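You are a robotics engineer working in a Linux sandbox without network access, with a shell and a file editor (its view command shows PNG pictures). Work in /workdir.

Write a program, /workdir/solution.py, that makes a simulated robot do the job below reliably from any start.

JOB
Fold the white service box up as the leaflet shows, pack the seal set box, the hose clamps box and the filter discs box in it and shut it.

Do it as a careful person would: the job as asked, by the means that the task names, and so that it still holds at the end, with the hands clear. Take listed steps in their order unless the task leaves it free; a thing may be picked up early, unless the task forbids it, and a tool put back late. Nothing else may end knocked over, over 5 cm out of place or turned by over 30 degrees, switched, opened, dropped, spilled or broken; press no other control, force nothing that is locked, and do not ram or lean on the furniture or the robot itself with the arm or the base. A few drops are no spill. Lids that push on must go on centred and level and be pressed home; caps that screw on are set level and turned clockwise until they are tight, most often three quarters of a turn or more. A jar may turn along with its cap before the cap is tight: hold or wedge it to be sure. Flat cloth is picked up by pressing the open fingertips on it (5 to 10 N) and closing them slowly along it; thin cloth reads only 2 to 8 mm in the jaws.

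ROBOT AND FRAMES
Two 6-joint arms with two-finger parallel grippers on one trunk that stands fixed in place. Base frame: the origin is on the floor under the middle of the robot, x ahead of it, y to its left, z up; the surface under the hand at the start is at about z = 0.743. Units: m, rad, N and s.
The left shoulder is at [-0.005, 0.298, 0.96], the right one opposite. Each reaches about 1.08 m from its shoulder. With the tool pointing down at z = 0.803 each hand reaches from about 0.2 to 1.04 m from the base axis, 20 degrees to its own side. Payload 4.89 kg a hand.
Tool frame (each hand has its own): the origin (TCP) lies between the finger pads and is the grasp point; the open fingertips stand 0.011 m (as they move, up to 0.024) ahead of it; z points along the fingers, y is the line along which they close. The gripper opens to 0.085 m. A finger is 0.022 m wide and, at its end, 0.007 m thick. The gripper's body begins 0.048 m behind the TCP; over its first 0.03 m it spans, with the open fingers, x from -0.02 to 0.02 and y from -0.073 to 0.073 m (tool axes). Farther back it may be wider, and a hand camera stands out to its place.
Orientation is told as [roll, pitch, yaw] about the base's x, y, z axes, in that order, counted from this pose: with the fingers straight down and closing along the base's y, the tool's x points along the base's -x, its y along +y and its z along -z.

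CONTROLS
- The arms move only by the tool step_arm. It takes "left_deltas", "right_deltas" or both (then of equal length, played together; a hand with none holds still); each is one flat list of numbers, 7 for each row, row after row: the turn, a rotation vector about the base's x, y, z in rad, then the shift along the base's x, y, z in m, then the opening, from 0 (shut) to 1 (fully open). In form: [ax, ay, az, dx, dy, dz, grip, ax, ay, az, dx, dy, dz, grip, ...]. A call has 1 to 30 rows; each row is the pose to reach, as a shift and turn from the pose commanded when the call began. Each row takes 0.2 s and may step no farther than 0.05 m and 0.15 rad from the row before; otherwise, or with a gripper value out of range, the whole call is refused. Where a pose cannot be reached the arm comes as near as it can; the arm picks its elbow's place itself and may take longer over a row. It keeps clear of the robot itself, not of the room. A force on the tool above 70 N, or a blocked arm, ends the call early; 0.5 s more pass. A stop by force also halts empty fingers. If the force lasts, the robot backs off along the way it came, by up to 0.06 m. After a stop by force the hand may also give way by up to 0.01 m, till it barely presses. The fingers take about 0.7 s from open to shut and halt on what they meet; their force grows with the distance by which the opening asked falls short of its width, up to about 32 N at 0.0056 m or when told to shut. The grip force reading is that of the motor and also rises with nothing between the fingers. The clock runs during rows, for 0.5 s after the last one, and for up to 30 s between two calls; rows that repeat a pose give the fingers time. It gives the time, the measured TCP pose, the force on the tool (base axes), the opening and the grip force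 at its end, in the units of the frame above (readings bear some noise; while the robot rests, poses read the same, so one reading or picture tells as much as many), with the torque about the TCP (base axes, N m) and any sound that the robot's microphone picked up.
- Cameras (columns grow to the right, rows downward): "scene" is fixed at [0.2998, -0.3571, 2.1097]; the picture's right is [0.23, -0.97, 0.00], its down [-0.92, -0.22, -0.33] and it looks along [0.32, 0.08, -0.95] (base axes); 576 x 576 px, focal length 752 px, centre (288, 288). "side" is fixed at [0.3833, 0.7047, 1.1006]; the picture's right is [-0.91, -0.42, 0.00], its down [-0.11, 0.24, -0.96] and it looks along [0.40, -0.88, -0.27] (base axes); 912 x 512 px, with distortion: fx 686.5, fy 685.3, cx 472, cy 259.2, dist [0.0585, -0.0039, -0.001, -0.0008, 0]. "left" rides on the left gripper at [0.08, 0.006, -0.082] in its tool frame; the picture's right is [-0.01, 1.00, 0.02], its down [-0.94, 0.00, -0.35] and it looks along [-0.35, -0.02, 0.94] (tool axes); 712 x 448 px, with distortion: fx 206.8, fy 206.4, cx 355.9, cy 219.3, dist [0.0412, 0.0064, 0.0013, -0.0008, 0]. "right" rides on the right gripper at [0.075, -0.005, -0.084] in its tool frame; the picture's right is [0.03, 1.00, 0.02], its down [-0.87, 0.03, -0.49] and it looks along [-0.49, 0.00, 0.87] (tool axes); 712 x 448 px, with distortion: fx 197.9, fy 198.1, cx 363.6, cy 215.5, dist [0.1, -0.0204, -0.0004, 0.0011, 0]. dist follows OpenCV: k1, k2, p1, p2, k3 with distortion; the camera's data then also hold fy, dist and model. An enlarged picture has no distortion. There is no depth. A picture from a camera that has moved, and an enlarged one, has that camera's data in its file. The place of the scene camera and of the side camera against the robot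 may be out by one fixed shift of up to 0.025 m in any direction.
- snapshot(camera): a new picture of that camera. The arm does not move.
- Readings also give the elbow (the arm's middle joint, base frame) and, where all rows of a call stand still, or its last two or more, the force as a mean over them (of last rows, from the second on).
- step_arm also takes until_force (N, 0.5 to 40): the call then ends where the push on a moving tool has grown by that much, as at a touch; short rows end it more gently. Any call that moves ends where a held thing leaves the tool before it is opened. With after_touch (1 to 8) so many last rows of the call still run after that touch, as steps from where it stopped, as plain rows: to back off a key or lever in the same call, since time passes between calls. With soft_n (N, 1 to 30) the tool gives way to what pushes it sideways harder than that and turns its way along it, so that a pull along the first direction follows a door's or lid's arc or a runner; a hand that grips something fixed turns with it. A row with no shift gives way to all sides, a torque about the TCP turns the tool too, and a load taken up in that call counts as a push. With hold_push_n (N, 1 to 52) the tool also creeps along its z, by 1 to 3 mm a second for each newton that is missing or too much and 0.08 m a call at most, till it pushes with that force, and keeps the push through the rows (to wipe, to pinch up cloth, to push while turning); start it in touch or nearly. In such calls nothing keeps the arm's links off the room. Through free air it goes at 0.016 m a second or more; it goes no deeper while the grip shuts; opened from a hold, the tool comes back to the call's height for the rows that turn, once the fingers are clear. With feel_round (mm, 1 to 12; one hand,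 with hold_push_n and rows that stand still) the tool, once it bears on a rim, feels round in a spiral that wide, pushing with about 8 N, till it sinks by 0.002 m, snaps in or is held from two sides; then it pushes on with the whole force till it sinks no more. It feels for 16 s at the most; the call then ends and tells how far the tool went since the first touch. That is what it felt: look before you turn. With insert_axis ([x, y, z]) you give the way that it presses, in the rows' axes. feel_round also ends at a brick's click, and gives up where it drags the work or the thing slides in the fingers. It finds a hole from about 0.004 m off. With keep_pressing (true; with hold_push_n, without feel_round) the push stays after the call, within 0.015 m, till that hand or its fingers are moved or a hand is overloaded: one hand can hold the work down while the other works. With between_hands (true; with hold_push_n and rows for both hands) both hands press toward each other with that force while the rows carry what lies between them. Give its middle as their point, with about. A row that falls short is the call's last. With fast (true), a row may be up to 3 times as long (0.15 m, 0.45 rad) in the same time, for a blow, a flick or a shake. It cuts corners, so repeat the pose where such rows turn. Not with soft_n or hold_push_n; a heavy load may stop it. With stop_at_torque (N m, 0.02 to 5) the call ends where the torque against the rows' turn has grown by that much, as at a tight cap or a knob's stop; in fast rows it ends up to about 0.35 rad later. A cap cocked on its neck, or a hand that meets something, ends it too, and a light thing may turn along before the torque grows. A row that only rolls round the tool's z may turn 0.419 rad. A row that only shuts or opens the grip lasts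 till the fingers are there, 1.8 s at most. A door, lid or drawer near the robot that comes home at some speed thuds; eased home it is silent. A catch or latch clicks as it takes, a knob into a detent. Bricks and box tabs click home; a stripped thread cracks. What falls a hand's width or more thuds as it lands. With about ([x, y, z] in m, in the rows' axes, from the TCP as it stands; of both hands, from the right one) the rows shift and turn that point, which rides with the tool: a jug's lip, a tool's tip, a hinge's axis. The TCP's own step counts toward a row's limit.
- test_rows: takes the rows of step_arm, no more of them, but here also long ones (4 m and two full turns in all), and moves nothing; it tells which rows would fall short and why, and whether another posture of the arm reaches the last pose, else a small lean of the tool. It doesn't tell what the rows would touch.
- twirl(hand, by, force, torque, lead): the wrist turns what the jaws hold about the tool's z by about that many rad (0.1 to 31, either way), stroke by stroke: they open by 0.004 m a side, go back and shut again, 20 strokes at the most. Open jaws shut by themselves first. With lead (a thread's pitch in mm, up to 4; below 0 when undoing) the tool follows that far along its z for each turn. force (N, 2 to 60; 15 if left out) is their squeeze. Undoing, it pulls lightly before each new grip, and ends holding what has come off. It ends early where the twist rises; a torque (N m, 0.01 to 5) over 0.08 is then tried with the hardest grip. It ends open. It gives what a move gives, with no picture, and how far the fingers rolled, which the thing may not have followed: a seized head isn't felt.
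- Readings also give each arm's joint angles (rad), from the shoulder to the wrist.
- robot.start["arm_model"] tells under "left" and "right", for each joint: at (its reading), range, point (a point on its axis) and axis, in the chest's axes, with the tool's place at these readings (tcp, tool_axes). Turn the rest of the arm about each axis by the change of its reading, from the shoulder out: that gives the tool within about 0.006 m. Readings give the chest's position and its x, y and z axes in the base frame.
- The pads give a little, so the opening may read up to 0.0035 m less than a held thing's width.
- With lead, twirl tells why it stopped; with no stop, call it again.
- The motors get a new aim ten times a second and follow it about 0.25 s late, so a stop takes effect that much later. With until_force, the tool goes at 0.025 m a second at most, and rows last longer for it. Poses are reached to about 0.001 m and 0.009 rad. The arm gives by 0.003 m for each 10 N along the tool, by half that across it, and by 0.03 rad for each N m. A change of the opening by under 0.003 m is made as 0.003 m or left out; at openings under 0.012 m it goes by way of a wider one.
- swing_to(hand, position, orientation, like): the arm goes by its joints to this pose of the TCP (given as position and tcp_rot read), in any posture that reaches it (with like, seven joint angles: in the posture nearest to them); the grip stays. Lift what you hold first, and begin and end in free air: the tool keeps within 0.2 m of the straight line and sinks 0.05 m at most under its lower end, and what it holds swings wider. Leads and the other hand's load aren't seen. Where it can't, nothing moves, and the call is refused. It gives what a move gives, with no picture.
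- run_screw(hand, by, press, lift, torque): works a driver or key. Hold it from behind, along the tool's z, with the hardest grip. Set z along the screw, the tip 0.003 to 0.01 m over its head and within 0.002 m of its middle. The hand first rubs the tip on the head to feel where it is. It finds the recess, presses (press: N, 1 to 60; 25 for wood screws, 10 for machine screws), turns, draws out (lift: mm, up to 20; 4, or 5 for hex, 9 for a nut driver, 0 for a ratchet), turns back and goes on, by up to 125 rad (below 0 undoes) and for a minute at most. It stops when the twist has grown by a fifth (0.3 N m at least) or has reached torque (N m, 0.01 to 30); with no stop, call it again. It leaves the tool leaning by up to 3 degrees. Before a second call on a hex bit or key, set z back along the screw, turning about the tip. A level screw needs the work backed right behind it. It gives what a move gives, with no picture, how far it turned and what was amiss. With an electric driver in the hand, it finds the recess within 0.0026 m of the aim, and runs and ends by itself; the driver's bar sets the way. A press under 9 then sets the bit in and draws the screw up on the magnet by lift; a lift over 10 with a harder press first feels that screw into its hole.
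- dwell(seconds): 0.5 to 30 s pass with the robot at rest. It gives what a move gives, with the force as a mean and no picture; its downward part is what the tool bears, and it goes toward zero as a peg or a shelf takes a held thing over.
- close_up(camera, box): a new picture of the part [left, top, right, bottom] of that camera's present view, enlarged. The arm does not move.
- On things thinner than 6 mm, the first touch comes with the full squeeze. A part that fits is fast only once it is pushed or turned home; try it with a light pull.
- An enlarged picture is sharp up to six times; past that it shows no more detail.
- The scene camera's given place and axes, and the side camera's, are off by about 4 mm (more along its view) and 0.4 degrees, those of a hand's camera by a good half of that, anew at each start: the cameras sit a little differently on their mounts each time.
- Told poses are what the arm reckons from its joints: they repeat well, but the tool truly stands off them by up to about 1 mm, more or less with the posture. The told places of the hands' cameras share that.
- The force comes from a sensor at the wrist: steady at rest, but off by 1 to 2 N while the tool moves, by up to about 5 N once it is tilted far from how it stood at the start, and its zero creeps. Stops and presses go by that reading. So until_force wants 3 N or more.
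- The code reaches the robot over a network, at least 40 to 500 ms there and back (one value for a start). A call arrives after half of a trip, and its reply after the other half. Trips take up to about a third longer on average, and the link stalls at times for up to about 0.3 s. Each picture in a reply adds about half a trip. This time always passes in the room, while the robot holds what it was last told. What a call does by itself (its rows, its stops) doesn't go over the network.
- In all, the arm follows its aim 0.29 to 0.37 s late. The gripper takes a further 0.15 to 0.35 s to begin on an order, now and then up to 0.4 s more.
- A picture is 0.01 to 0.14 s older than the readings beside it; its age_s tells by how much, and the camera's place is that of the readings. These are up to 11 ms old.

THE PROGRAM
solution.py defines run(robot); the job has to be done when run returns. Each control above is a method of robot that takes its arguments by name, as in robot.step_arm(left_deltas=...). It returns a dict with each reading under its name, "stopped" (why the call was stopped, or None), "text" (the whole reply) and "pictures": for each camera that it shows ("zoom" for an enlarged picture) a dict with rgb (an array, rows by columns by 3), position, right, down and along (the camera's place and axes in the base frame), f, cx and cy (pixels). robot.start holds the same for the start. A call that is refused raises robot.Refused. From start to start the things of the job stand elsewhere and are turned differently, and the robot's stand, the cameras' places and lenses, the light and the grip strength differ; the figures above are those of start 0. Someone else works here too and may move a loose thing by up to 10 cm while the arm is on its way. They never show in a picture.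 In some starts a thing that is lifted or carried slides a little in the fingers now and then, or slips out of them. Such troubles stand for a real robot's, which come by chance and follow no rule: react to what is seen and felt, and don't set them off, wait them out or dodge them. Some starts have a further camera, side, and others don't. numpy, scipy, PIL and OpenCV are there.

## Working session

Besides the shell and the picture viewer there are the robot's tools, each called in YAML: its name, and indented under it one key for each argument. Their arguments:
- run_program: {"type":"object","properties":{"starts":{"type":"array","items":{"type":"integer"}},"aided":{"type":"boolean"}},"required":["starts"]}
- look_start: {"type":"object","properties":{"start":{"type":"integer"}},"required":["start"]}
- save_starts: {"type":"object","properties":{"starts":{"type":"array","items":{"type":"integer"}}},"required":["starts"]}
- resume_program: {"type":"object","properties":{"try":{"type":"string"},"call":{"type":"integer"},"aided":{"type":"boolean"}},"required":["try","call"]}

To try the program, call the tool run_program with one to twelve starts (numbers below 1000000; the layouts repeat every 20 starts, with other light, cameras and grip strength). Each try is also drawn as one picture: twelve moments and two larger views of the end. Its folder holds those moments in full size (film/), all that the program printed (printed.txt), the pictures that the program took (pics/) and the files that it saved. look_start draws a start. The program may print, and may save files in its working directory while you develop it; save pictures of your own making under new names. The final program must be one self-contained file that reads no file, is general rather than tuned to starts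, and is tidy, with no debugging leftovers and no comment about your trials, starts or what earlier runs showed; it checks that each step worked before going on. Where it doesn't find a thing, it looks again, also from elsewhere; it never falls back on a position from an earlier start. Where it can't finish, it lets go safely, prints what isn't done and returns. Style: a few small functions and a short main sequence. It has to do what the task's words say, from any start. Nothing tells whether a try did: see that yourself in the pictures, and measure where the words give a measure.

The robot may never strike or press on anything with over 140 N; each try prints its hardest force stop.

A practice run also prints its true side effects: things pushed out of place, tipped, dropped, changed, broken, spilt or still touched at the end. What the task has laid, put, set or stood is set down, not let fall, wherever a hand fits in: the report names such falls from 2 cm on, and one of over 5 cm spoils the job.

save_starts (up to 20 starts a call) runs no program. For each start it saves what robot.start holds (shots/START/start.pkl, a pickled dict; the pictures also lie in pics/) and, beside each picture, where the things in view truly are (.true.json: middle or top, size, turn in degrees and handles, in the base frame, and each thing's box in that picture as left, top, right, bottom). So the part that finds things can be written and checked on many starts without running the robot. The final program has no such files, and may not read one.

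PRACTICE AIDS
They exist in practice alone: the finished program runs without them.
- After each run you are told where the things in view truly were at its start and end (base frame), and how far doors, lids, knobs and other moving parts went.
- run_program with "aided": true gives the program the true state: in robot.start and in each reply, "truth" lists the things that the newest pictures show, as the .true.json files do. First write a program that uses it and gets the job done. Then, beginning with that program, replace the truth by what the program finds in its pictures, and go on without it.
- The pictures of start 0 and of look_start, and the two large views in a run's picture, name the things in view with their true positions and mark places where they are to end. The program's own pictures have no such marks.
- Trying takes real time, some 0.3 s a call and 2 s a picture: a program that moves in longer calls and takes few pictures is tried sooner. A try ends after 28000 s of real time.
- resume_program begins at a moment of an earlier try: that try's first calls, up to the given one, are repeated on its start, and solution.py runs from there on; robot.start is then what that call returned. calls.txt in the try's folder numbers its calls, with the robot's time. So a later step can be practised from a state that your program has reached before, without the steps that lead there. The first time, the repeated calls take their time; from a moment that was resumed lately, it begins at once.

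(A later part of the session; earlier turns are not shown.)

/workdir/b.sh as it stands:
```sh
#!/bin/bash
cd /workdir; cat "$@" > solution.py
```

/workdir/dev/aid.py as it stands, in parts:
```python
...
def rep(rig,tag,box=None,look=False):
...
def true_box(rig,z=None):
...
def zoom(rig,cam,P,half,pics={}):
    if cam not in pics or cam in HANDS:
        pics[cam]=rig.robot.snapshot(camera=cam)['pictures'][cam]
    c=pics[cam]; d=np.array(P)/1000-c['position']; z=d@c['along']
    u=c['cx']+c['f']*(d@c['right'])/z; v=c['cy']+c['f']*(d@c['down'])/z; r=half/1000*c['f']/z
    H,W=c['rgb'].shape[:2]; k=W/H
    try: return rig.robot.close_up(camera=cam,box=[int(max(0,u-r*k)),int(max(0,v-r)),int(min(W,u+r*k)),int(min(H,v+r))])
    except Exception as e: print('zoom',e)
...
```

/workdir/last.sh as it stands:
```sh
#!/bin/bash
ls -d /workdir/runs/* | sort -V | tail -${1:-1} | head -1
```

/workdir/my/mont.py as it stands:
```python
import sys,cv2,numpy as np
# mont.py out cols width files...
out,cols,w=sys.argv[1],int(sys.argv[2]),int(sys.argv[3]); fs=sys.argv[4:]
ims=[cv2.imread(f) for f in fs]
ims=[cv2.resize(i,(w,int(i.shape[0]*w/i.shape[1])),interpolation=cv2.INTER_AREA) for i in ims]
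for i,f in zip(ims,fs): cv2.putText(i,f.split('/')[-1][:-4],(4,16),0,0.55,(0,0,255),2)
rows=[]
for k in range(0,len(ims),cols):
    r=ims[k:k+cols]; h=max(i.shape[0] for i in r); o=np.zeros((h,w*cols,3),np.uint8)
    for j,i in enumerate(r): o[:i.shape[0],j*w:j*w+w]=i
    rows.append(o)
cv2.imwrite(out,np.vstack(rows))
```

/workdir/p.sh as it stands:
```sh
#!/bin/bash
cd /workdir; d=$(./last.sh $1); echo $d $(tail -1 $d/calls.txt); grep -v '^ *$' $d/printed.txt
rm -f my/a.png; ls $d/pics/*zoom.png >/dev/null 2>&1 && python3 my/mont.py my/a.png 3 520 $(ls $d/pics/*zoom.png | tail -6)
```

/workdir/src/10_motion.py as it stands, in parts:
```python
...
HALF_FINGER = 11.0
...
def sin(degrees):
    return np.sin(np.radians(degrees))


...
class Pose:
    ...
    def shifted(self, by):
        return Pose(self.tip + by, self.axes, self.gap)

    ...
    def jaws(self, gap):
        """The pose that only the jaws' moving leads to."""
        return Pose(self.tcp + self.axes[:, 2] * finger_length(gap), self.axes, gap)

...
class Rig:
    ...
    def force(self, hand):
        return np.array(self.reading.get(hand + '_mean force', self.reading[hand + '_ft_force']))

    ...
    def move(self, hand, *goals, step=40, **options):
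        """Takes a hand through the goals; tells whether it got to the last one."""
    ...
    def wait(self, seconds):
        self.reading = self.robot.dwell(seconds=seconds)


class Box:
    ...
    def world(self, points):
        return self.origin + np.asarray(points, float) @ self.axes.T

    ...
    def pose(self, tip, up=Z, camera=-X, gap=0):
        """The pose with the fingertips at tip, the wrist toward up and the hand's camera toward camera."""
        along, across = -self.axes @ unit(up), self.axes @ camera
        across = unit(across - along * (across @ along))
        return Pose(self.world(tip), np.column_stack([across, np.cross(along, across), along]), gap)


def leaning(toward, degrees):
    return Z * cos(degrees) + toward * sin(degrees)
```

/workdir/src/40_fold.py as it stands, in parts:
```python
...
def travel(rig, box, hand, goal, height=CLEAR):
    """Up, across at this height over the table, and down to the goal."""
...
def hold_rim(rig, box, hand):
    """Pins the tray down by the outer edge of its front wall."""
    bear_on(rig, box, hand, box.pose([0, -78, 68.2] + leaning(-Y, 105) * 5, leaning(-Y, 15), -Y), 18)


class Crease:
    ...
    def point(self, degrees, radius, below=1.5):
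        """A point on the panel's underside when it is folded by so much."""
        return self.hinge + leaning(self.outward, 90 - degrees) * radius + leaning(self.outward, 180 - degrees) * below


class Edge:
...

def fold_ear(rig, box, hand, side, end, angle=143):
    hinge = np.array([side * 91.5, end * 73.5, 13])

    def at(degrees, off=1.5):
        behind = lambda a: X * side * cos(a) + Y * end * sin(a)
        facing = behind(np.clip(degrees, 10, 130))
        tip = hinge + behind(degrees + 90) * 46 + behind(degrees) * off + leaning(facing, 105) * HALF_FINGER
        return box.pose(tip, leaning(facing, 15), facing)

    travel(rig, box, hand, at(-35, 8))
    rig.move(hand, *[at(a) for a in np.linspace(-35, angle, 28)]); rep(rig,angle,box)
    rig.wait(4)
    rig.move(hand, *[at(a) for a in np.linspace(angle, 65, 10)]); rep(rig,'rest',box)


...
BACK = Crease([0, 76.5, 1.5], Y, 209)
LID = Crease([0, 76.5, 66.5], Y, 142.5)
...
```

resume_program:
  try: "029_start6"
  call: 157
  aided: true

```text
start 6: the program ran to its end; ended at 540 s after 36 calls; force stops 0; side effects: kit pack roll is still touched; picture: runs/030_start6/film.png
truly, at the start (base frame, m): white service box middle [0.66, -0.043, 0.734], turned 7.0 degrees; seal set box middle [0.753, -0.327, 0.741], turned 141.0 degrees; white service box inside top [0.66, -0.042, 0.735], turned 7.0 degrees; hose clamps box middle [0.726, -0.457, 0.741], turned -166.0 degrees; filter discs box middle [0.648, -0.353, 0.742], turned -34.0 degrees; white service box back wall middle [0.646, 0.065, 0.734], turned to -0.0 degrees (shut 90.0, open 0.0); white service box lid middle [0.633, 0.168, 0.734], turned to 0.0 degrees (shut 90.0, open 0.0); white service box left back ear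 middle [0.524, 0.043, 0.734], turned to 0.0 degrees (shut 90.0, open 0.0); white service box right back ear middle [0.77, 0.074, 0.734], turned to 0.0 degrees (shut 90.0, open 0.0); white service box left lid wing middle [0.522, 0.158, 0.734], turned to 0.0 degrees (shut 90.0, open 0.0); white service box right lid wing middle [0.743, 0.186, 0.734], turned to 0.0 degrees (shut 90.0, open 0.0); white service box left side middle [0.537, -0.059, 0.734], turned to 0.0 degrees (shut 90.0, open 0.0); white service box lid flap middle [0.62, 0.267, 0.734], turned to -0.0 degrees (shut 90.0, open 0.0); white service box right side middle [0.783, -0.028, 0.734], turned to -0.0 degrees (shut 90.0, open 0.0); white service box front wall middle [0.674, -0.152, 0.734], turned to -0.0 degrees (shut 90.0, open 0.0); white service box left front ear middle [0.55, -0.161, 0.734], turned to -0.0 degrees (shut 90.0, open 0.0)
truly, at the end (base frame, m): white service box middle [0.662, -0.048, 0.734], turned 8.0 degrees; seal set box middle [0.753, -0.327, 0.741], turned 141.0 degrees; white service box inside top [0.662, -0.046, 0.735], turned 8.0 degrees; hose clamps box middle [0.726, -0.457, 0.741], turned -166.0 degrees; filter discs box middle [0.648, -0.353, 0.742], turned -34.0 degrees; white service box wall top middle [0.672, -0.12, 0.799], turned to 90.0 degrees (shut 90.0, open 0.0); white service box front wall middle [0.672, -0.124, 0.766], turned to 90.3 degrees (shut 90.0, open 0.0); white service box inner wall middle [0.671, -0.117, 0.766], turned to 89.4 degrees (shut 90.0, open 0.0); white service box left front ear middle [0.61, -0.129, 0.766], turned to 90.0 degrees (shut 90.0, open 0.0); white service box left side middle [0.571, -0.06, 0.766], turned to 89.3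 degrees (shut 90.0, open 0.0); white service box right side middle [0.753, -0.036, 0.766], turned to 89.3 degrees (shut 90.0, open 0.0); white service box left back ear middle [0.59, 0.02, 0.766], turned to 82.4 degrees (shut 90.0, open 0.0); white service box right back ear middle [0.714, 0.036, 0.766], turned to 82.7 degrees (shut 90.0, open 0.0); white service box back wall middle [0.648, 0.06, 0.736], turned to 4.0 degrees (shut 90.0, open 0.0); white service box left lid wing middle [0.553, 0.149, 0.779], turned to 101.8 degrees (shut 90.0, open 0.0); white service box right lid wing middle [0.716, 0.17, 0.779], turned to 101.8 degrees (shut 90.0, open 0.0)
truly, parts that move: white service box back wall turns from 90 (shut) to 0 (open) degrees: -0 at the start, -0.1 to 4 on the way, 4 at the end; white service box lid turns from 90 (shut) to 0 (open) degrees: 0 at the start, 0 to 28.2 on the way, 9.1 at the end; white service box left back ear turns from 90 (shut) to 0 (open) degrees: 0 at the start, 0 to 82.4 on the way, 82.4 at the end; white service box right back ear turns from 90 (shut) to 0 (open) degrees: 0 at the start, 0 to 82.7 on the way, 82.7 at the end; white service box left lid wing turns from 90 (shut) to 0 (open) degrees: 0 at the start, 0 to 172 on the way, 101.8 at the end; white service box right lid wing turns from 90 (shut) to 0 (open) degrees: 0 at the start, 0 to 172 on the way, 101.8 at the end; white service box left side turns from 90 (shut) to 0 (open) degrees: 0 at the start, 0 to 89.3 on the way, 89.3 at the end; white service box lid flap turns from 90 (shut) to 0 (open) degrees: -0 at the start, -0 to 172 on the way, 102.5 at the end
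```

```bash
cd /workdir && ./p.sh
```

```text
/workdir/runs/030_start6 193 540.2 s close_up
[660.9 -45.5 732.5] 7.316978612624609
[6] hold t=478 FL [-0.8 -0.3 -1.4] FR [-3.6 -1.  17. ] sL=89 sR=89 efL=90 efR=90 ebL=82 ebR=83 fw=90 wt=90 iw=89 flap=104 B=([0.661, -0.046, 0.734], 7.0, 0)
   push -1.9 1.5 [-1.1  4.8  3.4]
   push -1.9 2.7 [-0.5  8.8  3.3]
[11] first t=492 FL [-0.2  4.1 -0.8] FR [-3.  -1.1 16.5] lid=11 wL=102 wR=102 B=([0.662, -0.047, 0.734], 7.0, 0)
   push -1.9 2.7 [-0.7  5.5  3.9]
   push -1.9 3.7 [-1.5  9.9  4.1]
[14] again t=499 FL [-2.3  9.5  3.9] FR [-2.4 -0.9 16.2] lid=0 flap=103
[15] 0 t=502 FL [-1.2  5.6  0.2] FR [-2.  -2.  16.3] lid=14 B=([0.662, -0.048, 0.734], 7.0, 0)
[16] 9 t=505 FL [-0.4  2.8 -1.5] FR [-1.9 -2.  15.8] lid=28 B=([0.662, -0.048, 0.734], 8.0, 0)
[17] 18 t=508 FL [-0.9  1.2 -0.2] FR [-1.7 -1.6 16. ] lid=9 flap=102
[18] 27 t=510 FL [-0.7  0.8 -1.1] FR [-1.7 -1.4 16.1] bw=4
[19] up t=510 FL [-0.7  0.8 -1.1] FR [-1.7 -1.4 16.1] 
[20] 105 t=513 FL [-1.  -0.5 -0.8] FR [-1.8 -1.5 16.1] 
[21] 120 t=515 FL [-0.9  1.1 -0.7] FR [-1.7 -1.4 16.2] 
[22] 135 t=518 FL [-0.8  0.1 -0.2] FR [-1.6 -1.6 16.5] 
[23] 150 t=520 FL [-0.6  0.5 -0.1] FR [-1.7 -1.5 16.2] 
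[26] 165 t=523 FL [-1.4  1.  -0.2] FR [-1.6 -1.6 16.2] 
[28] 180 t=526 FL [-0.9  0.6 -0.7] FR [-1.5 -1.6 16. ] 
[29] held t=530 FL [-1.   0.6 -0.6] FR [-1.6 -1.6 16.2] 
[34] off t=534 FL [-1.3  0.2 -0.9] FR [-1.3 -1.5 15.8] 
[35] later t=540 FL [-1.2  0.1 -0.8] FR [-1.5 -1.6 16.2] 
```

```bash
cd /workdir && cat > dev/t.py <<'E'
def trial(rig):
    box=true_box(rig,732.5); print(box.origin,box.heading); L,F=box.lid_hand,box.front_hand
    def under(p,lean): return box.pose(p+leaning(Y,90+lean)*HALF_FINGER,leaning(Y,lean),-X)
    travel(rig,box,L,under(np.array([0,300,20]),50),200)
    rig.move(L,under(np.array([0,255,20]),50),step=8); rep(rig,'under',box,[L])
    way=[under(BACK.point(a,np.interp(a,[6,30,60],[178,150,140])),np.interp(a,[40,90],[50,25])) for a in np.linspace(7,90,36)]
    for i in range(0,36,9):
        rig.move(L,*way[i:i+9]); rep(rig,i,box)
    rep(rig,'up',box,['scene'])
    for a0 in range(90,180,15):
        rig.move(L,*[under(LID.point(a,np.interp(a,[90,130],[75,120]))+leaning(Y,180-a)*max(0,22*sin(a-155)),25) for a in np.linspace(a0+2.5,a0+15,6)]); rep(rig,a0+15,box,['side'])
        if a0 in (135,150): zoom(rig,'side',box.world([0,0,60]),110)
    rig.wait(4); rep(rig,'held',box)
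    zoom(rig,'side',box.world([0,0,60]),110)
    rig.move(L,rig.told[L].shifted(Z*80),step=8); rep(rig,'off',box,True)
    rig.wait(4); rep(rig,'later',box)
    zoom(rig,'side',box.world([0,0,60]),110)
E
./b.sh src/10_motion.py src/40_fold.py dev/aid.py dev/t.py
```

```text
(no output)
```

resume_program:
  try: "030_start6"
  call: 193
  aided: true

```text
start 6: the program ran to its end; ended at 592 s after 32 calls; force stops 0; side effects: kit pack roll is still touched; picture: runs/031_start6/film.png
truly, at the start (base frame, m): white service box middle [0.66, -0.043, 0.734], turned 7.0 degrees; seal set box middle [0.753, -0.327, 0.741], turned 141.0 degrees; white service box inside top [0.66, -0.042, 0.735], turned 7.0 degrees; hose clamps box middle [0.726, -0.457, 0.741], turned -166.0 degrees; filter discs box middle [0.648, -0.353, 0.742], turned -34.0 degrees; white service box back wall middle [0.646, 0.065, 0.734], turned to -0.0 degrees (shut 90.0, open 0.0); white service box lid middle [0.633, 0.168, 0.734], turned to 0.0 degrees (shut 90.0, open 0.0); white service box left back ear middle [0.524, 0.043, 0.734], turned to 0.0 degrees (shut 90.0, open 0.0); white service box right back ear middle [0.77, 0.074, 0.734], turned to 0.0 degrees (shut 90.0, open 0.0); white service box left lid wing middle [0.522, 0.158, 0.734], turned to 0.0 degrees (shut 90.0, open 0.0); white service box right lid wing middle [0.743, 0.186, 0.734], turned to 0.0 degrees (shut 90.0, open 0.0); white service box left side middle [0.537, -0.059, 0.734], turned to 0.0 degrees (shut 90.0, open 0.0); white service box lid flap middle [0.62, 0.267, 0.734], turned to -0.0 degrees (shut 90.0, open 0.0); white service box right side middle [0.783, -0.028, 0.734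], turned to -0.0 degrees (shut 90.0, open 0.0); white service box front wall middle [0.674, -0.152, 0.734], turned to -0.0 degrees (shut 90.0, open 0.0); white service box left front ear middle [0.55, -0.161, 0.734], turned to -0.0 degrees (shut 90.0, open 0.0)
truly, at the end (base frame, m): white service box middle [0.662, -0.048, 0.734], turned 8.0 degrees; seal set box middle [0.753, -0.327, 0.741], turned 141.0 degrees; white service box inside top [0.662, -0.046, 0.735], turned 8.0 degrees; hose clamps box middle [0.726, -0.457, 0.741], turned -166.0 degrees; filter discs box middle [0.648, -0.353, 0.742], turned -34.0 degrees; white service box wall top middle [0.672, -0.121, 0.799], turned to 90.0 degrees (shut 90.0, open 0.0); white service box front wall middle [0.673, -0.124, 0.766], turned to 89.6 degrees (shut 90.0, open 0.0); white service box inner wall middle [0.672, -0.117, 0.767], turned to 89.4 degrees (shut 90.0, open 0.0); white service box left front ear middle [0.61, -0.129, 0.766], turned to 89.6 degrees (shut 90.0, open 0.0); white service box lid flap middle [0.651, 0.036, 0.905], turned to 102.5 degrees (shut 90.0, open 0.0); white service box left side middle [0.571, -0.06, 0.766], turned to 89.2 degrees (shut 90.0, open 0.0); white service box right side middle [0.754, -0.036, 0.766], turned to 89.2 degrees (shut 90.0, open 0.0); white service box lid middle [0.647, 0.071, 0.844], turned to 60.1 degrees (shut 90.0, open 0.0); white service box left lid wing middle [0.569, 0.036, 0.844], turned to 101.8 degrees (shut 90.0, open 0.0); white service box right lid wing middle [0.731, 0.058, 0.844], turned to 101.8 degrees (shut 90.0, open 0.0); white service box left back ear middle [0.591, 0.01, 0.766], turned to 102.6 degrees (shut 90.0, open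 0.0)
truly, parts that move: white service box back wall turns from 90 (shut) to 0 (open) degrees: -0 at the start, -0 to 73.8 on the way, 73.8 at the end; white service box lid turns from 90 (shut) to 0 (open) degrees: 0 at the start, 0 to 101.6 on the way, 60.1 at the end; white service box left back ear turns from 90 (shut) to 0 (open) degrees: 0 at the start, 0 to 172 on the way, 102.6 at the end; white service box right back ear turns from 90 (shut) to 0 (open) degrees: 0 at the start, 0 to 158.1 on the way, 102.6 at the end; white service box left lid wing turns from 90 (shut) to 0 (open) degrees: 0 at the start, 0 to 132.3 on the way, 101.8 at the end; white service box right lid wing turns from 90 (shut) to 0 (open) degrees: 0 at the start, 0 to 131.8 on the way, 101.8 at the end; white service box left side turns from 90 (shut) to 0 (open) degrees: 0 at the start, 0 to 89.3 on the way, 89.2 at the end; white service box lid flap turns from 90 (shut) to 0 (open) degrees: -0 at the start, -0 to 103.6 on the way, 102.5 at the end
```

```bash
cd /workdir && ./p.sh
```

```text
/workdir/runs/031_start6 225 591.5 s close_up
[662.  -48.  732.5] 7.505447917632311
[4] under t=548 FL [-0.9  1.  -1.6] FR [-0.9 -1.2 16. ] sL=89 sR=89 ebL=82 fw=90 wt=90 iw=89 bw=5 lid=11 wL=102 wR=102 flap=102 B=([0.662, -0.048, 0.734], 8.0, 0)
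[5] 0 t=551 FL [-2.9  9.8  5.3] FR [-0.4 -1.7 15.7] bw=0 lid=43
[6] 9 t=554 FL [-0.8  2.7  0.6] FR [-0.9 -1.4 16.1] ebR=83 bw=16 lid=50
[7] 18 t=557 FL [-0.3  2.  -1. ] FR [-0.9 -3.4 16.3] bw=26 lid=65 B=([0.662, -0.048, 0.734], 8.0, 1)
[8] 27 t=560 FL [-0.2  3.3  1. ] FR [-0.  -2.6 16. ] ebR=117 bw=35 lid=79
[9] up t=560 FL [-0.2  3.3  1. ] FR [-0.  -2.6 16. ] bw=36
[11] 105 t=562 FL [-1.5  3.6 -1. ] FR [ 0.2 -5.1 15.5] ebL=128 bw=46 lid=74 wL=105 wR=105 B=([0.662, -0.048, 0.735], 8.0, 1)
[13] 120 t=565 FL [0.1 3.3 0.5] FR [ 0.3 -4.5 15.3] ebL=135 bw=58 lid=70 wL=113 wR=113
[15] 135 t=567 FL [-0.1  1.9 -0.1] FR [ 0.3 -1.4 14.9] ebL=138 bw=69 wL=126 wR=126 B=([0.662, -0.048, 0.734], 8.0, 0)
[17] 150 t=570 FL [0.  1.7 0.7] FR [ 0.5 -1.7 15.3] ebL=143 ebR=144 lid=81 wL=132 wR=132
[21] 165 t=573 FL [-0.4 -0.2  2.6] FR [ 0.5 -1.5 15.4] ebL=158 ebR=158 lid=92
[24] 180 t=576 FL [-1.7 -0.2  9.2] FR [ 1.1 -2.  14.6] ebL=172 bw=74 lid=101 wL=124 wR=124
[25] held t=582 FL [-1.2 -0.6  7.4] FR [ 1.  -1.8 14.8] lid=102 wL=128 wR=128
[30] off t=585 FL [-0.8  0.7 -0.5] FR [ 0.6 -1.7 14.9] efL=90 ebL=103 ebR=103 lid=60 wL=102 wR=102
[31] later t=591 FL [-1.1  0.5 -0.7] FR [ 0.7 -1.8 15. ] 
```

```bash
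cd /workdir && cat >> src/40_fold.py <<'E'


def behind(box, point, lean):
    """The pose with the shut fingers' forward edge at a point of the lid's outside."""
    return box.pose(point + leaning(Y, 90 + lean) * HALF_FINGER, leaning(Y, lean), -Y)


def raise_back(rig, box, hand):
    def on_flap(degrees, radius, gap):
        up = leaning(-Y, 12 + 0.7 * degrees)
        return box.pose(BACK.point(degrees, 209, 0) + up * radius, up).jaws(gap)

    travel(rig, box, hand, on_flap(0, 70, 36))
    rig.move(hand, on_flap(0, 24, 36), on_flap(0, 24, 0), on_flap(0, 24, 0), step=10); rep(rig,'pinch',box,[hand]); print(rig.reading[hand+'_width'])
    rig.move(hand, *[on_flap(a, 24, 0) for a in np.linspace(1, 50, 20)]); rep(rig,'50',box)
    rig.wait(3)
    rig.move(hand, *[on_flap(a, 24, 0) for a in np.linspace(50, 24, 8)], on_flap(24, 24, 36), on_flap(24, 75, 36), step=10); rep(rig,'rest',box)
    travel(rig, box, hand, behind(box, BACK.point(8, 235), 50), 200); rep(rig,'near',box)
    way=[behind(box, BACK.point(a, np.interp(a, [30, 60], [192, 150])), np.interp(a, [50, 90], [50, 25]))
                     for a in np.linspace(8, 91, 28)]
    rig.move(hand,way[0],step=10); rep(rig,'under',box,['side'])
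    for i in range(0,28,7):
        rig.move(hand,*way[i:i+7]); rep(rig,i,box)
    rig.wait(4)
    rig.move(hand,*way[:6:-2]); rep(rig,'rest',box)
E
cat > dev/t.py <<'E'
def trial(rig):
    box=true_box(rig,732.5); print(box.origin,box.heading); L,F=box.lid_hand,box.front_hand
    hold_rim(rig,box,F); rep(rig,'hold',box,[L])
    raise_back(rig,box,L)
    zoom(rig,'side',box.world([0,60,60]),130)
    rig.move(L,*[behind(box,BACK.point(a,145),np.interp(a,[50,90],[50,25])) for a in np.linspace(36,91,18)]); rep(rig,'up',box,['side'])
    for a0 in range(90,180,15):
        rig.move(L,*[behind(box,LID.point(a,np.interp(a,[90,180],[80,125]))+leaning(Y,180-a)*max(0,22*sin(a-155)),25) for a in np.linspace(a0+2.5,a0+15,6)]); rep(rig,a0+15,box,['side'])
        if a0 in (135,150): zoom(rig,'side',box.world([0,0,60]),110)
    rig.wait(4); rep(rig,'held',box)
    zoom(rig,'side',box.world([0,0,60]),110)
    rig.move(L,rig.told[L].shifted(Z*80),step=8); rep(rig,'off',box,True)
    rig.wait(4); rep(rig,'later',box)
    zoom(rig,'side',box.world([0,0,60]),110)
E
./b.sh src/10_motion.py src/40_fold.py dev/aid.py dev/t.py
```

```text
(no output)
```

resume_program:
  try: "029_start6"
  call: 157
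  aided: true

```text
start 6: the program ran to its end; ended at 562 s after 47 calls; force stops 1, the hardest at 78 N; side effects: kit pack roll is still touched; picture: runs/032_start6/film.png
truly, at the start (base frame, m): white service box middle [0.66, -0.043, 0.734], turned 7.0 degrees; seal set box middle [0.753, -0.327, 0.741], turned 141.0 degrees; white service box inside top [0.66, -0.042, 0.735], turned 7.0 degrees; hose clamps box middle [0.726, -0.457, 0.741], turned -166.0 degrees; filter discs box middle [0.648, -0.353, 0.742], turned -34.0 degrees; white service box back wall middle [0.646, 0.065, 0.734], turned to -0.0 degrees (shut 90.0, open 0.0); white service box lid middle [0.633, 0.168, 0.734], turned to 0.0 degrees (shut 90.0, open 0.0); white service box left back ear middle [0.524, 0.043, 0.734], turned to 0.0 degrees (shut 90.0, open 0.0); white service box right back ear middle [0.77, 0.074, 0.734], turned to 0.0 degrees (shut 90.0, open 0.0); white service box left lid wing middle [0.522, 0.158, 0.734], turned to 0.0 degrees (shut 90.0, open 0.0); white service box right lid wing middle [0.743, 0.186, 0.734], turned to 0.0 degrees (shut 90.0, open 0.0); white service box left side middle [0.537, -0.059, 0.734], turned to 0.0 degrees (shut 90.0, open 0.0); white service box lid flap middle [0.62, 0.267, 0.734], turned to -0.0 degrees (shut 90.0, open 0.0); white service box right side middle [0.783, -0.028, 0.734], turned to -0.0 degrees (shut 90.0, open 0.0); white service box front wall middle [0.674, -0.152, 0.734], turned to -0.0 degrees (shut 90.0, open 0.0); white service box left front ear middle [0.55, -0.161, 0.734], turned to -0.0 degrees (shut 90.0, open 0.0)
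truly, at the end (base frame, m): white service box middle [0.664, -0.047, 0.734], turned 7.0 degrees; seal set box middle [0.753, -0.327, 0.741], turned 141.0 degrees; white service box inside top [0.663, -0.045, 0.735], turned 7.0 degrees; hose clamps box middle [0.726, -0.457, 0.741], turned -166.0 degrees; filter discs box middle [0.648, -0.353, 0.742], turned -34.0 degrees; white service box wall top middle [0.672, -0.12, 0.798], turned to 92.2 degrees (shut 90.0, open 0.0); white service box front wall middle [0.672, -0.123, 0.766], turned to 89.6 degrees (shut 90.0, open 0.0); white service box inner wall middle [0.671, -0.116, 0.766], turned to 87.1 degrees (shut 90.0, open 0.0); white service box lid flap middle [0.652, 0.051, 0.919], turned to 100.8 degrees (shut 90.0, open 0.0); white service box left side middle [0.572, -0.058, 0.766], turned to 89.5 degrees (shut 90.0, open 0.0); white service box right side middle [0.755, -0.037, 0.766], turned to 89.5 degrees (shut 90.0, open 0.0); white service box left lid wing middle [0.571, 0.043, 0.856], turned to 101.9 degrees (shut 90.0, open 0.0); white service box lid middle [0.649, 0.076, 0.852], turned to 42.1 degrees (shut 90.0, open 0.0); white service box right lid wing middle [0.733, 0.062, 0.856], turned to 101.9 degrees (shut 90.0, open 0.0); white service box left back ear middle [0.593, 0.014, 0.766], turned to 98.4 degrees (shut 90.0, open 0.0); white service box right back ear middle [0.718, 0.029, 0.766], turned to 98.4 degrees (shut 90.0, open 0.0)
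truly, parts that move: white service box back wall turns from 90 (shut) to 0 (open) degrees: -0 at the start, -0.1 to 91.8 on the way, 91.8 at the end; white service box lid turns from 90 (shut) to 0 (open) degrees: 0 at the start, 0 to 76.5 on the way, 42.1 at the end; white service box left back ear turns from 90 (shut) to 0 (open) degrees: 0 at the start, 0 to 164.4 on the way, 98.4 at the end; white service box right back ear turns from 90 (shut) to 0 (open) degrees: 0 at the start, 0 to 152.7 on the way, 98.4 at the end; white service box left lid wing turns from 90 (shut) to 0 (open) degrees: 0 at the start, 0 to 124 on the way, 101.9 at the end; white service box right lid wing turns from 90 (shut) to 0 (open) degrees: 0 at the start, 0 to 123.8 on the way, 101.9 at the end; white service box left side turns from 90 (shut) to 0 (open) degrees: 0 at the start, 0 to 89.5 on the way, 89.5 at the end; white service box lid flap turns from 90 (shut) to 0 (open) degrees: -0 at the start, -0 to 103.5 on the way, 100.8 at the end
```

```bash
cd /workdir && ./p.sh
```

```text
/workdir/runs/032_start6 204 562.0 s close_up
[660.9 -45.5 732.5] 7.316978612624609
[6] hold t=478 FL [-1.2 -0.  -1.1] FR [ 0.1 -0.4 18.1] sL=89 sR=89 efL=90 efR=90 ebL=82 ebR=83 fw=90 wt=90 iw=89 flap=104 B=([0.661, -0.046, 0.734], 7.0, 0)
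[9] pinch t=485 FL [-1.2 -2.6  0.8] FR [ 0.3 -0.2 17.9] wL=102 wR=102 flap=101
0.0029
[10] 50 t=490 FL [-2.9  1.5  2.3] FR [ 0.1 -2.9 16.9] ebL=83 bw=26 lid=29 flap=80 B=([0.661, -0.044, 0.738], 7.0, 3)
[12] rest t=500 FL [-1.8 -0.2  0.3] FR [ 0.7  1.2 16.6] ebL=82 lid=10 flap=91 B=([0.661, -0.044, 0.735], 7.0, 1)
[13] near t=506 FL [-1.6  1.3 -1.2] FR [ 0.8  1.2 16.7] 
[15] under t=507 FL [-1.1  0.8 -1.1] FR [ 1.   1.4 16.6] bw=7
[16] 0 t=510 FL [-0.8  2.2 -1.7] FR [ 0.7 -0.6 16.2] bw=15 lid=15 B=([0.661, -0.044, 0.736], 7.0, 2)
[17] 7 t=512 FL [-1.9  2.2 -0.1] FR [ 0.8 -1.7 16.2] ebL=83 bw=26 lid=31 B=([0.661, -0.044, 0.737], 7.0, 2)
[18] 14 t=515 FL [-0.3  2.2 -1.2] FR [ 0.4 -4.1 16.1] bw=28 lid=60 B=([0.661, -0.045, 0.738], 7.0, 3)
[19] 21 t=517 FL [0.5 3.6 1. ] FR [ 0.5 -2.4 15. ] ebL=112 ebR=112 bw=38 lid=76 B=([0.661, -0.044, 0.738], 7.0, 3)
[21] rest t=525 FL [-2.1  0.6 -1.9] FR [ 0.7  0.9 15.3] ebL=82 ebR=83 bw=15 lid=39 B=([0.661, -0.045, 0.735], 7.0, 1)
[25] up t=531 FL [-0.5  3.9  0.7] FR [-0.  -1.6 14.7] ebL=121 bw=40 lid=76 B=([0.661, -0.045, 0.736], 7.0, 2)
[27] 105 t=533 FL [0.2 3.2 0.4] FR [-0.2 -4.1 14.9] ebL=131 bw=47 lid=75 wL=106 wR=106 B=([0.661, -0.045, 0.738], 7.0, 3)
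[29] 120 t=536 FL [-0.3  3.9 -0.1] FR [-0.2 -4.8 14.5] ebL=136 bw=60 lid=71 wL=116 wR=116
[31] 135 t=538 FL [-0.8  2.2  0. ] FR [ 0.4 -1.5 14.7] ebL=142 bw=71 lid=70 wL=124 wR=124 B=([0.661, -0.045, 0.737], 7.0, 2)
[33] 150 t=541 FL [-1.4  2.6  0.7] FR [ 0.3 -0.8 15. ] ebL=152 ebR=153 bw=79 lid=73 B=([0.661, -0.045, 0.736], 7.0, 1)
[36] 165 t=544 FL [-5.2  9.1 23.7] FR [ 3.1  3.  13.3] ebL=164 wt=91 iw=88 bw=92 lid=65 wL=118 wR=118 flap=101 B=([0.661, -0.045, 0.734], 7.0, 0)
   ! 38 stopped in row 6 (left hand): the force on the tool passed its limit at 78 N (the readings are from after the stop); the commanded pose is now the measured one
[39] 180 t=547 FL [-1.6  3.1  3.5] FR [-0.6 -3.1  3.9] wt=92 iw=87 wL=117 wR=117 B=([0.663, -0.047, 0.734], 7.0, 0)
[40] held t=552 FL [-1.7  1.9  3.7] FR [-2.4 -3.4  5.4] sL=90 sR=90
[45] off t=556 FL [-1.1  0.9 -1. ] FR [-1.1 -1.   5.2] ebL=98 ebR=98 lid=42 wL=102 wR=102
[46] later t=562 FL [-1.1  1.1 -1.1] FR [-1.2 -0.8  5.5] B=([0.664, -0.047, 0.734], 7.0, 0)
```

```bash
cd /workdir && sed -i 's/np.clip(degrees, 10, 130)/np.clip(degrees, 10, 140)/' src/40_fold.py && python3 - <<'E'
s=open('dev/t.py').read()
s=s.replace("    raise_back(rig,box,L)","    for side in (1,-1): fold_ear(rig,box,L,side,1,158)\n    raise_back(rig,box,L)")
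open('dev/t.py','w').write(s)
s=open('src/40_fold.py').read()
s=s.replace("def fold_ear(rig, box, hand, side, end, angle=143):","def fold_ear(rig, box, hand, side, end, angle=143, begin=-35):").replace("at(-35, 8)","at(begin, 8)").replace("np.linspace(-35, angle, 28)","np.linspace(begin, angle, 28)")
open('src/40_fold.py','w').write(s)
E
sed -i 's/fold_ear(rig,box,L,side,1,158)/fold_ear(rig,box,L,side,1,158,65)/' dev/t.py
./b.sh src/10_motion.py src/40_fold.py dev/aid.py dev/t.py
```

```text
(no output)
```

resume_program:
  try: "029_start6"
  call: 157
  aided: true

```text
start 6: the program ran to its end; ended at 604 s after 54 calls; force stops 1, the hardest at 81 N; side effects: kit pack roll is still touched; picture: runs/033_start6/film.png
truly, at the start (base frame, m): white service box middle [0.66, -0.043, 0.734], turned 7.0 degrees; seal set box middle [0.753, -0.327, 0.741], turned 141.0 degrees; white service box inside top [0.66, -0.042, 0.735], turned 7.0 degrees; hose clamps box middle [0.726, -0.457, 0.741], turned -166.0 degrees; filter discs box middle [0.648, -0.353, 0.742], turned -34.0 degrees; white service box back wall middle [0.646, 0.065, 0.734], turned to -0.0 degrees (shut 90.0, open 0.0); white service box lid middle [0.633, 0.168, 0.734], turned to 0.0 degrees (shut 90.0, open 0.0); white service box left back ear middle [0.524, 0.043, 0.734], turned to 0.0 degrees (shut 90.0, open 0.0); white service box right back ear middle [0.77, 0.074, 0.734], turned to 0.0 degrees (shut 90.0, open 0.0); white service box left lid wing middle [0.522, 0.158, 0.734], turned to 0.0 degrees (shut 90.0, open 0.0); white service box right lid wing middle [0.743, 0.186, 0.734], turned to 0.0 degrees (shut 90.0, open 0.0); white service box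 left side middle [0.537, -0.059, 0.734], turned to 0.0 degrees (shut 90.0, open 0.0); white service box lid flap middle [0.62, 0.267, 0.734], turned to -0.0 degrees (shut 90.0, open 0.0); white service box right side middle [0.783, -0.028, 0.734], turned to -0.0 degrees (shut 90.0, open 0.0); white service box front wall middle [0.674, -0.152, 0.734], turned to -0.0 degrees (shut 90.0, open 0.0); white service box left front ear middle [0.55, -0.161, 0.734], turned to -0.0 degrees (shut 90.0, open 0.0)
truly, at the end (base frame, m): white service box middle [0.666, -0.051, 0.734], turned 6.0 degrees; seal set box middle [0.753, -0.327, 0.741], turned 141.0 degrees; white service box inside top [0.666, -0.05, 0.735], turned 6.0 degrees; hose clamps box middle [0.726, -0.457, 0.741], turned -166.0 degrees; filter discs box middle [0.648, -0.353, 0.742], turned -34.0 degrees; white service box wall top middle [0.674, -0.124, 0.798], turned to 92.7 degrees (shut 90.0, open 0.0); white service box front wall middle [0.675, -0.128, 0.766], turned to 89.7 degrees (shut 90.0, open 0.0); white service box inner wall middle [0.674, -0.12, 0.766], turned to 86.6 degrees (shut 90.0, open 0.0); white service box lid flap middle [0.652, 0.071, 0.919], turned to 99.9 degrees (shut 90.0, open 0.0); white service box left side middle [0.575, -0.061, 0.766], turned to 89.6 degrees (shut 90.0, open 0.0); white service box right side middle [0.757, -0.041, 0.766], turned to 89.6 degrees (shut 90.0, open 0.0); white service box left lid wing middle [0.572, 0.053, 0.857], turned to 101.7 degrees (shut 90.0, open 0.0); white service box right lid wing middle [0.735, 0.071, 0.857], turned to 101.7 degrees (shut 90.0, open 0.0); white service box lid middle [0.651, 0.085, 0.849], turned to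 35.3 degrees (shut 90.0, open 0.0); white service box left back ear middle [0.596, 0.013, 0.766], turned to 94.0 degrees (shut 90.0, open 0.0); white service box right back ear middle [0.72, 0.027, 0.766], turned to 93.5 degrees (shut 90.0, open 0.0)
truly, parts that move: white service box back wall turns from 90 (shut) to 0 (open) degrees: -0 at the start, -0.1 to 91 on the way, 90.6 at the end; white service box lid turns from 90 (shut) to 0 (open) degrees: 0 at the start, -1.1 to 66.2 on the way, 35.3 at the end; white service box left back ear turns from 90 (shut) to 0 (open) degrees: 0 at the start, 0 to 161 on the way, 94 at the end; white service box right back ear turns from 90 (shut) to 0 (open) degrees: 0 at the start, 0 to 158.1 on the way, 93.5 at the end; white service box left lid wing turns from 90 (shut) to 0 (open) degrees: 0 at the start, 0 to 102 on the way, 101.7 at the end; white service box right lid wing turns from 90 (shut) to 0 (open) degrees: 0 at the start, 0 to 102 on the way, 101.7 at the end; white service box left side turns from 90 (shut) to 0 (open) degrees: 0 at the start, 0 to 89.6 on the way, 89.6 at the end; white service box lid flap turns from 90 (shut) to 0 (open) degrees: -0 at the start, -0 to 103.5 on the way, 99.9 at the end
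```

```bash
cd /workdir && ./p.sh
```

```text
/workdir/runs/033_start6 211 603.9 s close_up
[660.9 -45.5 732.5] 7.316978612624609
[5] hold t=477 FL [-1.3 -0.1 -0.3] FR [-2.2 -1.  14.8] sL=89 sR=89 efL=90 efR=90 ebL=82 ebR=83 fw=90 wt=90 iw=89 flap=104 B=([0.661, -0.046, 0.734], 7.0, 0)
[7] 158 t=489 FL [-1.8  1.2  1.4] FR [-1.5 -0.8 14.5] ebR=158 wR=102
[9] rest t=499 FL [-0.8  0.5 -0.5] FR [-1.1 -0.8 14.3] ebR=94
[11] 158 t=510 FL [-0.6  1.4 -0.9] FR [-1.  -1.1 14.4] ebL=161 wL=102
[13] rest t=519 FL [-0.1  0.9  0.4] FR [-0.5 -1.  14.4] ebL=95
[16] pinch t=526 FL [-1.7 -2.6  0.7] FR [-0.5 -0.8 14.3] flap=101 B=([0.662, -0.046, 0.734], 7.0, 0)
0.0029
[17] 50 t=531 FL [-1.5  1.9  1.8] FR [-1.1 -1.7 17.7] ebR=93 lid=13 flap=83 B=([0.662, -0.044, 0.735], 7.0, 1)
[19] rest t=541 FL [-1.3  0.7  0.6] FR [ 0.8  0.9 12.4] wt=91 lid=-1 flap=94 B=([0.662, -0.044, 0.734], 7.0, 0)
[20] near t=547 FL [-1.3  0.4 -1.2] FR [ 0.3  1.5 11.9] 
[22] under t=548 FL [-1.2  0.9 -1.6] FR [ 0.4  1.4 11.9] bw=12
[23] 0 t=551 FL [-1.7  1.2 -1.8] FR [ 0.4 -0.6 11.5] bw=25 lid=2 B=([0.662, -0.045, 0.734], 7.0, 1)
[24] 7 t=554 FL [-2.2  2.1 -1.2] FR [ 0.5 -1.4 11.4] bw=42 lid=8 B=([0.662, -0.045, 0.735], 7.0, 1)
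[25] 14 t=556 FL [-1.5  2.2 -0.7] FR [ 0.8 -2.1 11. ] bw=64
[26] 21 t=558 FL [-0.4  1.5 -1.2] FR [ 1.  -1.1 11.3] bw=86 B=([0.662, -0.044, 0.735], 7.0, 1)
[28] rest t=566 FL [-1.   0.5 -1.2] FR [ 0.7  1.  11.8] bw=37 lid=0 B=([0.662, -0.044, 0.734], 7.0, 0)
[32] up t=572 FL [-0.6  1.2  0. ] FR [ 0.4 -0.6 11.2] bw=88 lid=5 B=([0.662, -0.045, 0.735], 7.0, 1)
[34] 105 t=575 FL [-0.   2.3 -0.9] FR [ 0.3 -2.7 11. ] bw=90 lid=12 B=([0.662, -0.045, 0.736], 7.0, 2)
[36] 120 t=577 FL [-0.5  2.9 -1.3] FR [ 1.1 -4.5 10.6] lid=27 B=([0.662, -0.045, 0.737], 7.0, 2)
[38] 135 t=580 FL [-1.1  1.6  0. ] FR [ 1.1 -2.3 10.8] lid=44 B=([0.662, -0.045, 0.736], 7.0, 2)
[40] 150 t=583 FL [-0.8  1.2  0.2] FR [ 1.1 -0.7 11. ] lid=59 B=([0.662, -0.045, 0.734], 7.0, 1)
[43] 165 t=586 FL [-6.4 19.2 23.1] FR [ 2.7 -4.6  9.4] ebL=109 iw=88 bw=91 lid=66 flap=99 B=([0.662, -0.045, 0.735], 7.0, 1)
   ! 45 stopped in row 6 (left hand): the force on the tool passed its limit at 81 N (the readings are from after the stop); the commanded pose is now the measured one
[46] 180 t=589 FL [-1.4  3.9  5.1] FR [-1.9 -3.2  4.8] sL=90 sR=90 ebL=103 wt=93 iw=87 flap=100 B=([0.666, -0.052, 0.734], 6.0, 0)
[47] held t=594 FL [-1.9  3.2  4.6] FR [-2.6 -2.9  5.5] ebL=100
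[52] off t=597 FL [-1.2  0.4 -0.7] FR [-1.8 -1.7  5.3] ebL=94 ebR=94 lid=35 B=([0.666, -0.051, 0.734], 6.0, 0)
[53] later t=604 FL [-1.2  0.3 -0.9] FR [-1.7 -1.6  5.3] 
```

View /workdir/my/a.png

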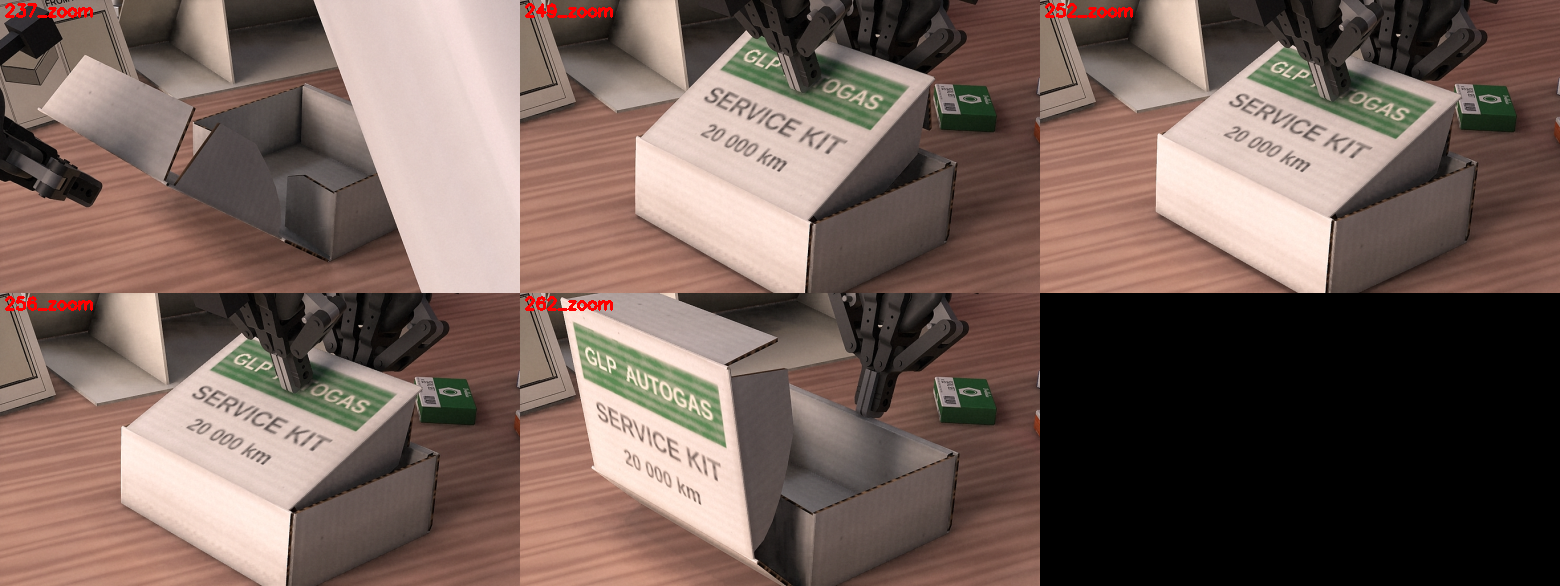

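```bash
cd /workdir && python3 - <<'E'
s=open('src/40_fold.py').read()
s=s.replace("box.pose([0, -78, 68.2] + leaning(-Y, 105) * 5, leaning(-Y, 15), -Y), 18)","box.pose([0, -78, 68.2] - leaning(-Y, 105) * 5, leaning(-Y, 15), -Y), 18)")
s=s.replace("HALF_FINGER, leaning(Y, lean), -Y)","HALF_FINGER, leaning(Y, lean), Y)")
open('src/40_fold.py','w').write(s)
E
cat > dev/t.py <<'E'
def trial(rig):
    box=true_box(rig,732.5); print(box.origin,box.heading); L,F=box.lid_hand,box.front_hand
    rig.move(F,rig.told[F].shifted(Z*8),box.pose([0, -78, 76] - leaning(-Y, 105) * 5, leaning(-Y, 15), -Y),box.pose([0, -78, 62] - leaning(-Y, 105) * 5, leaning(-Y, 15), -Y),step=3); rep(rig,'hold',box,['side'])
    way=[behind(box,BACK.point(a,np.interp(a,[40,55,80],[190,145,100])),45) for a in np.linspace(25,90,20)]
    travel(rig,box,L,way[0],240)
    rig.move(L,*way); rep(rig,'up',box,['side'])
    def on_lid(a):
        lean=np.interp(a,[100,150],[45,25])
        return behind(box,LID.point(a,np.interp(a,[110,170],[35,125]))+leaning(Y,180-a)*max(0,22*sin(a-180+lean)),lean)
    for a0 in range(90,165,15):
        rig.move(L,*[on_lid(a) for a in np.linspace(a0+2.5,a0+15,6)]); rep(rig,a0+15,box,['side'])
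        if a0 in (135,150): zoom(rig,'side',box.world([0,0,60]),110)
    if np.linalg.norm(rig.force(L))>15: return
    rig.move(F,rig.told[F].shifted(Z*10),rig.told[F].shifted(box.axes@[0,-60,40]),step=8); rep(rig,'F off',box)
    for a0 in range(165,180,5):
        rig.move(L,*[on_lid(a) for a in np.linspace(a0+1,a0+5,5)]); rep(rig,a0+5,box)
    rig.move(L,rig.told[L].shifted(-Z*5),step=2); rep(rig,'press',box)
    rig.wait(4); rep(rig,'held',box)
    zoom(rig,'side',box.world([0,0,60]),110)
    rig.move(L,rig.told[L].shifted(Z*80),step=8); rep(rig,'off',box,True)
    rig.wait(4); rep(rig,'later',box)
    zoom(rig,'side',box.world([0,0,60]),110)
E
./b.sh src/10_motion.py src/40_fold.py dev/aid.py dev/t.py
```

```text
(no output)
```

resume_program:
  try: "033_start6"
  call: 211
  aided: true

```text
start 6: the program ran to its end; ended at 663 s after 33 calls; force stops 1, the hardest at 81 N; side effects: kit pack lid is still touched; picture: runs/034_start6/film.png
truly, at the start (base frame, m): white service box middle [0.66, -0.043, 0.734], turned 7.0 degrees; seal set box middle [0.753, -0.327, 0.741], turned 141.0 degrees; white service box inside top [0.66, -0.042, 0.735], turned 7.0 degrees; hose clamps box middle [0.726, -0.457, 0.741], turned -166.0 degrees; filter discs box middle [0.648, -0.353, 0.742], turned -34.0 degrees; white service box back wall middle [0.646, 0.065, 0.734], turned to -0.0 degrees (shut 90.0, open 0.0); white service box lid middle [0.633, 0.168, 0.734], turned to 0.0 degrees (shut 90.0, open 0.0); white service box left back ear middle [0.524, 0.043, 0.734], turned to 0.0 degrees (shut 90.0, open 0.0); white service box right back ear middle [0.77, 0.074, 0.734], turned to 0.0 degrees (shut 90.0, open 0.0); white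 service box left lid wing middle [0.522, 0.158, 0.734], turned to 0.0 degrees (shut 90.0, open 0.0); white service box right lid wing middle [0.743, 0.186, 0.734], turned to 0.0 degrees (shut 90.0, open 0.0); white service box left side middle [0.537, -0.059, 0.734], turned to 0.0 degrees (shut 90.0, open 0.0); white service box lid flap middle [0.62, 0.267, 0.734], turned to -0.0 degrees (shut 90.0, open 0.0); white service box right side middle [0.783, -0.028, 0.734], turned to -0.0 degrees (shut 90.0, open 0.0); white service box front wall middle [0.674, -0.152, 0.734], turned to -0.0 degrees (shut 90.0, open 0.0); white service box left front ear middle [0.55, -0.161, 0.734], turned to -0.0 degrees (shut 90.0, open 0.0)
truly, at the end (base frame, m): white service box middle [0.667, -0.057, 0.734], turned 6.0 degrees; seal set box middle [0.753, -0.327, 0.741], turned 141.0 degrees; hose clamps box middle [0.726, -0.457, 0.741], turned -166.0 degrees; filter discs box middle [0.648, -0.353, 0.742], turned -34.0 degrees; white service box lid flap middle [0.672, -0.102, 0.854], turned to 102.9 degrees (shut 90.0, open 0.0); white service box lid middle [0.664, -0.033, 0.839], turned to 60.9 degrees (shut 90.0, open 0.0); white service box wall top middle [0.675, -0.13, 0.798], turned to 92.7 degrees (shut 90.0, open 0.0); white service box front wall middle [0.676, -0.134, 0.766], turned to 89.6 degrees (shut 90.0, open 0.0); white service box inner wall middle [0.675, -0.127, 0.766], turned to 86.6 degrees (shut 90.0, open 0.0); white service box right lid wing middle [0.748, -0.041, 0.821], turned to 101.6 degrees (shut 90.0, open 0.0); white service box left lid wing middle [0.585, -0.059, 0.821], turned to 101.6 degrees (shut 90.0, open 0.0); white service box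 right side middle [0.758, -0.047, 0.766], turned to 89.6 degrees (shut 90.0, open 0.0); white service box left side middle [0.576, -0.068, 0.766], turned to 89.6 degrees (shut 90.0, open 0.0); white service box back wall middle [0.658, 0.022, 0.766], turned to 84.3 degrees (shut 90.0, open 0.0); white service box right back ear middle [0.721, 0.023, 0.766], turned to 89.2 degrees (shut 90.0, open 0.0); white service box left back ear middle [0.597, 0.009, 0.766], turned to 89.3 degrees (shut 90.0, open 0.0)
truly, parts that move: white service box back wall turns from 90 (shut) to 0 (open) degrees: -0 at the start, -0.1 to 91 on the way, 84.3 at the end; white service box lid turns from 90 (shut) to 0 (open) degrees: 0 at the start, -1.1 to 91.7 on the way, 60.9 at the end; white service box left back ear turns from 90 (shut) to 0 (open) degrees: 0 at the start, 0 to 161 on the way, 89.3 at the end; white service box right back ear turns from 90 (shut) to 0 (open) degrees: 0 at the start, 0 to 158.1 on the way, 89.2 at the end; white service box left lid wing turns from 90 (shut) to 0 (open) degrees: 0 at the start, 0 to 102 on the way, 101.6 at the end; white service box right lid wing turns from 90 (shut) to 0 (open) degrees: 0 at the start, 0 to 102 on the way, 101.6 at the end; white service box left side turns from 90 (shut) to 0 (open) degrees: 0 at the start, 0 to 89.6 on the way, 89.6 at the end; white service box lid flap turns from 90 (shut) to 0 (open) degrees: -0 at the start, -0 to 108 on the way, 102.9 at the end
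```

```bash
cd /workdir && ./p.sh
```

```text
/workdir/runs/034_start6 244 662.3 s close_up
[666.1 -51.  732.5] 6.371275803812657
[3] hold t=608 FL [-1.4  0.5 -0.9] FR [-2.9 -0.6 14.9] sL=90 sR=90 efL=90 efR=90 ebL=94 fw=90 wt=93 iw=87 wL=102 wR=102 flap=100 B=([0.666, -0.051, 0.734], 6.0, 0)
[7] up t=622 FL [-1.   1.  -1.3] FR [-2.5 -0.8 15.4] ebR=94 bw=73 lid=42
[9] 105 t=625 FL [-1.4  1.3 -1.7] FR [-2.3 -0.8 15.1] bw=77 lid=45
[11] 120 t=628 FL [-0.8  1.4 -1.8] FR [-2.  -0.6 15.1] bw=81 lid=47
[13] 135 t=630 FL [-0.9  1.1 -1.2] FR [-2.  -0.6 15. ] bw=88 lid=48
[15] 150 t=633 FL [-0.3  2.6  0.1] FR [-1.9 -1.5 15.5] bw=90 lid=58 flap=103
[19] 165 t=636 FL [-1.7  1.7  0.2] FR [-1.2 -0.9 15. ] lid=74 flap=108 B=([0.667, -0.051, 0.734], 6.0, 0)
[21] F off t=640 FL [-1.4  1.2  0. ] FR [ 1.4 -0.5 -0.2] flap=103
[22] 170 t=642 FL [-0.6  1.8  0.4] FR [ 1.4 -0.4 -0.5] lid=78 B=([0.667, -0.057, 0.734], 6.0, 0)
[23] 175 t=644 FL [-0.6 -0.   0.6] FR [ 1.4 -0.2 -0.6] lid=84
[24] 180 t=646 FL [-0.9 -0.2  0.6] FR [ 1.6 -0.3 -0.5] lid=89
[25] press t=648 FL [-0.8  0.5  0.8] FR [ 1.5 -0.2 -0.4] lid=92
[26] held t=652 FL [-0.5  0.6  0.7] FR [ 1.4 -0.3 -0.6] 
[31] off t=656 FL [-0.6  0.3 -1.5] FR [ 1.5 -0.4 -0.4] ebL=89 ebR=89 bw=84 lid=61
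[32] later t=662 FL [-0.6  0.5 -1.3] FR [ 1.4 -0.3 -0.5] 
```

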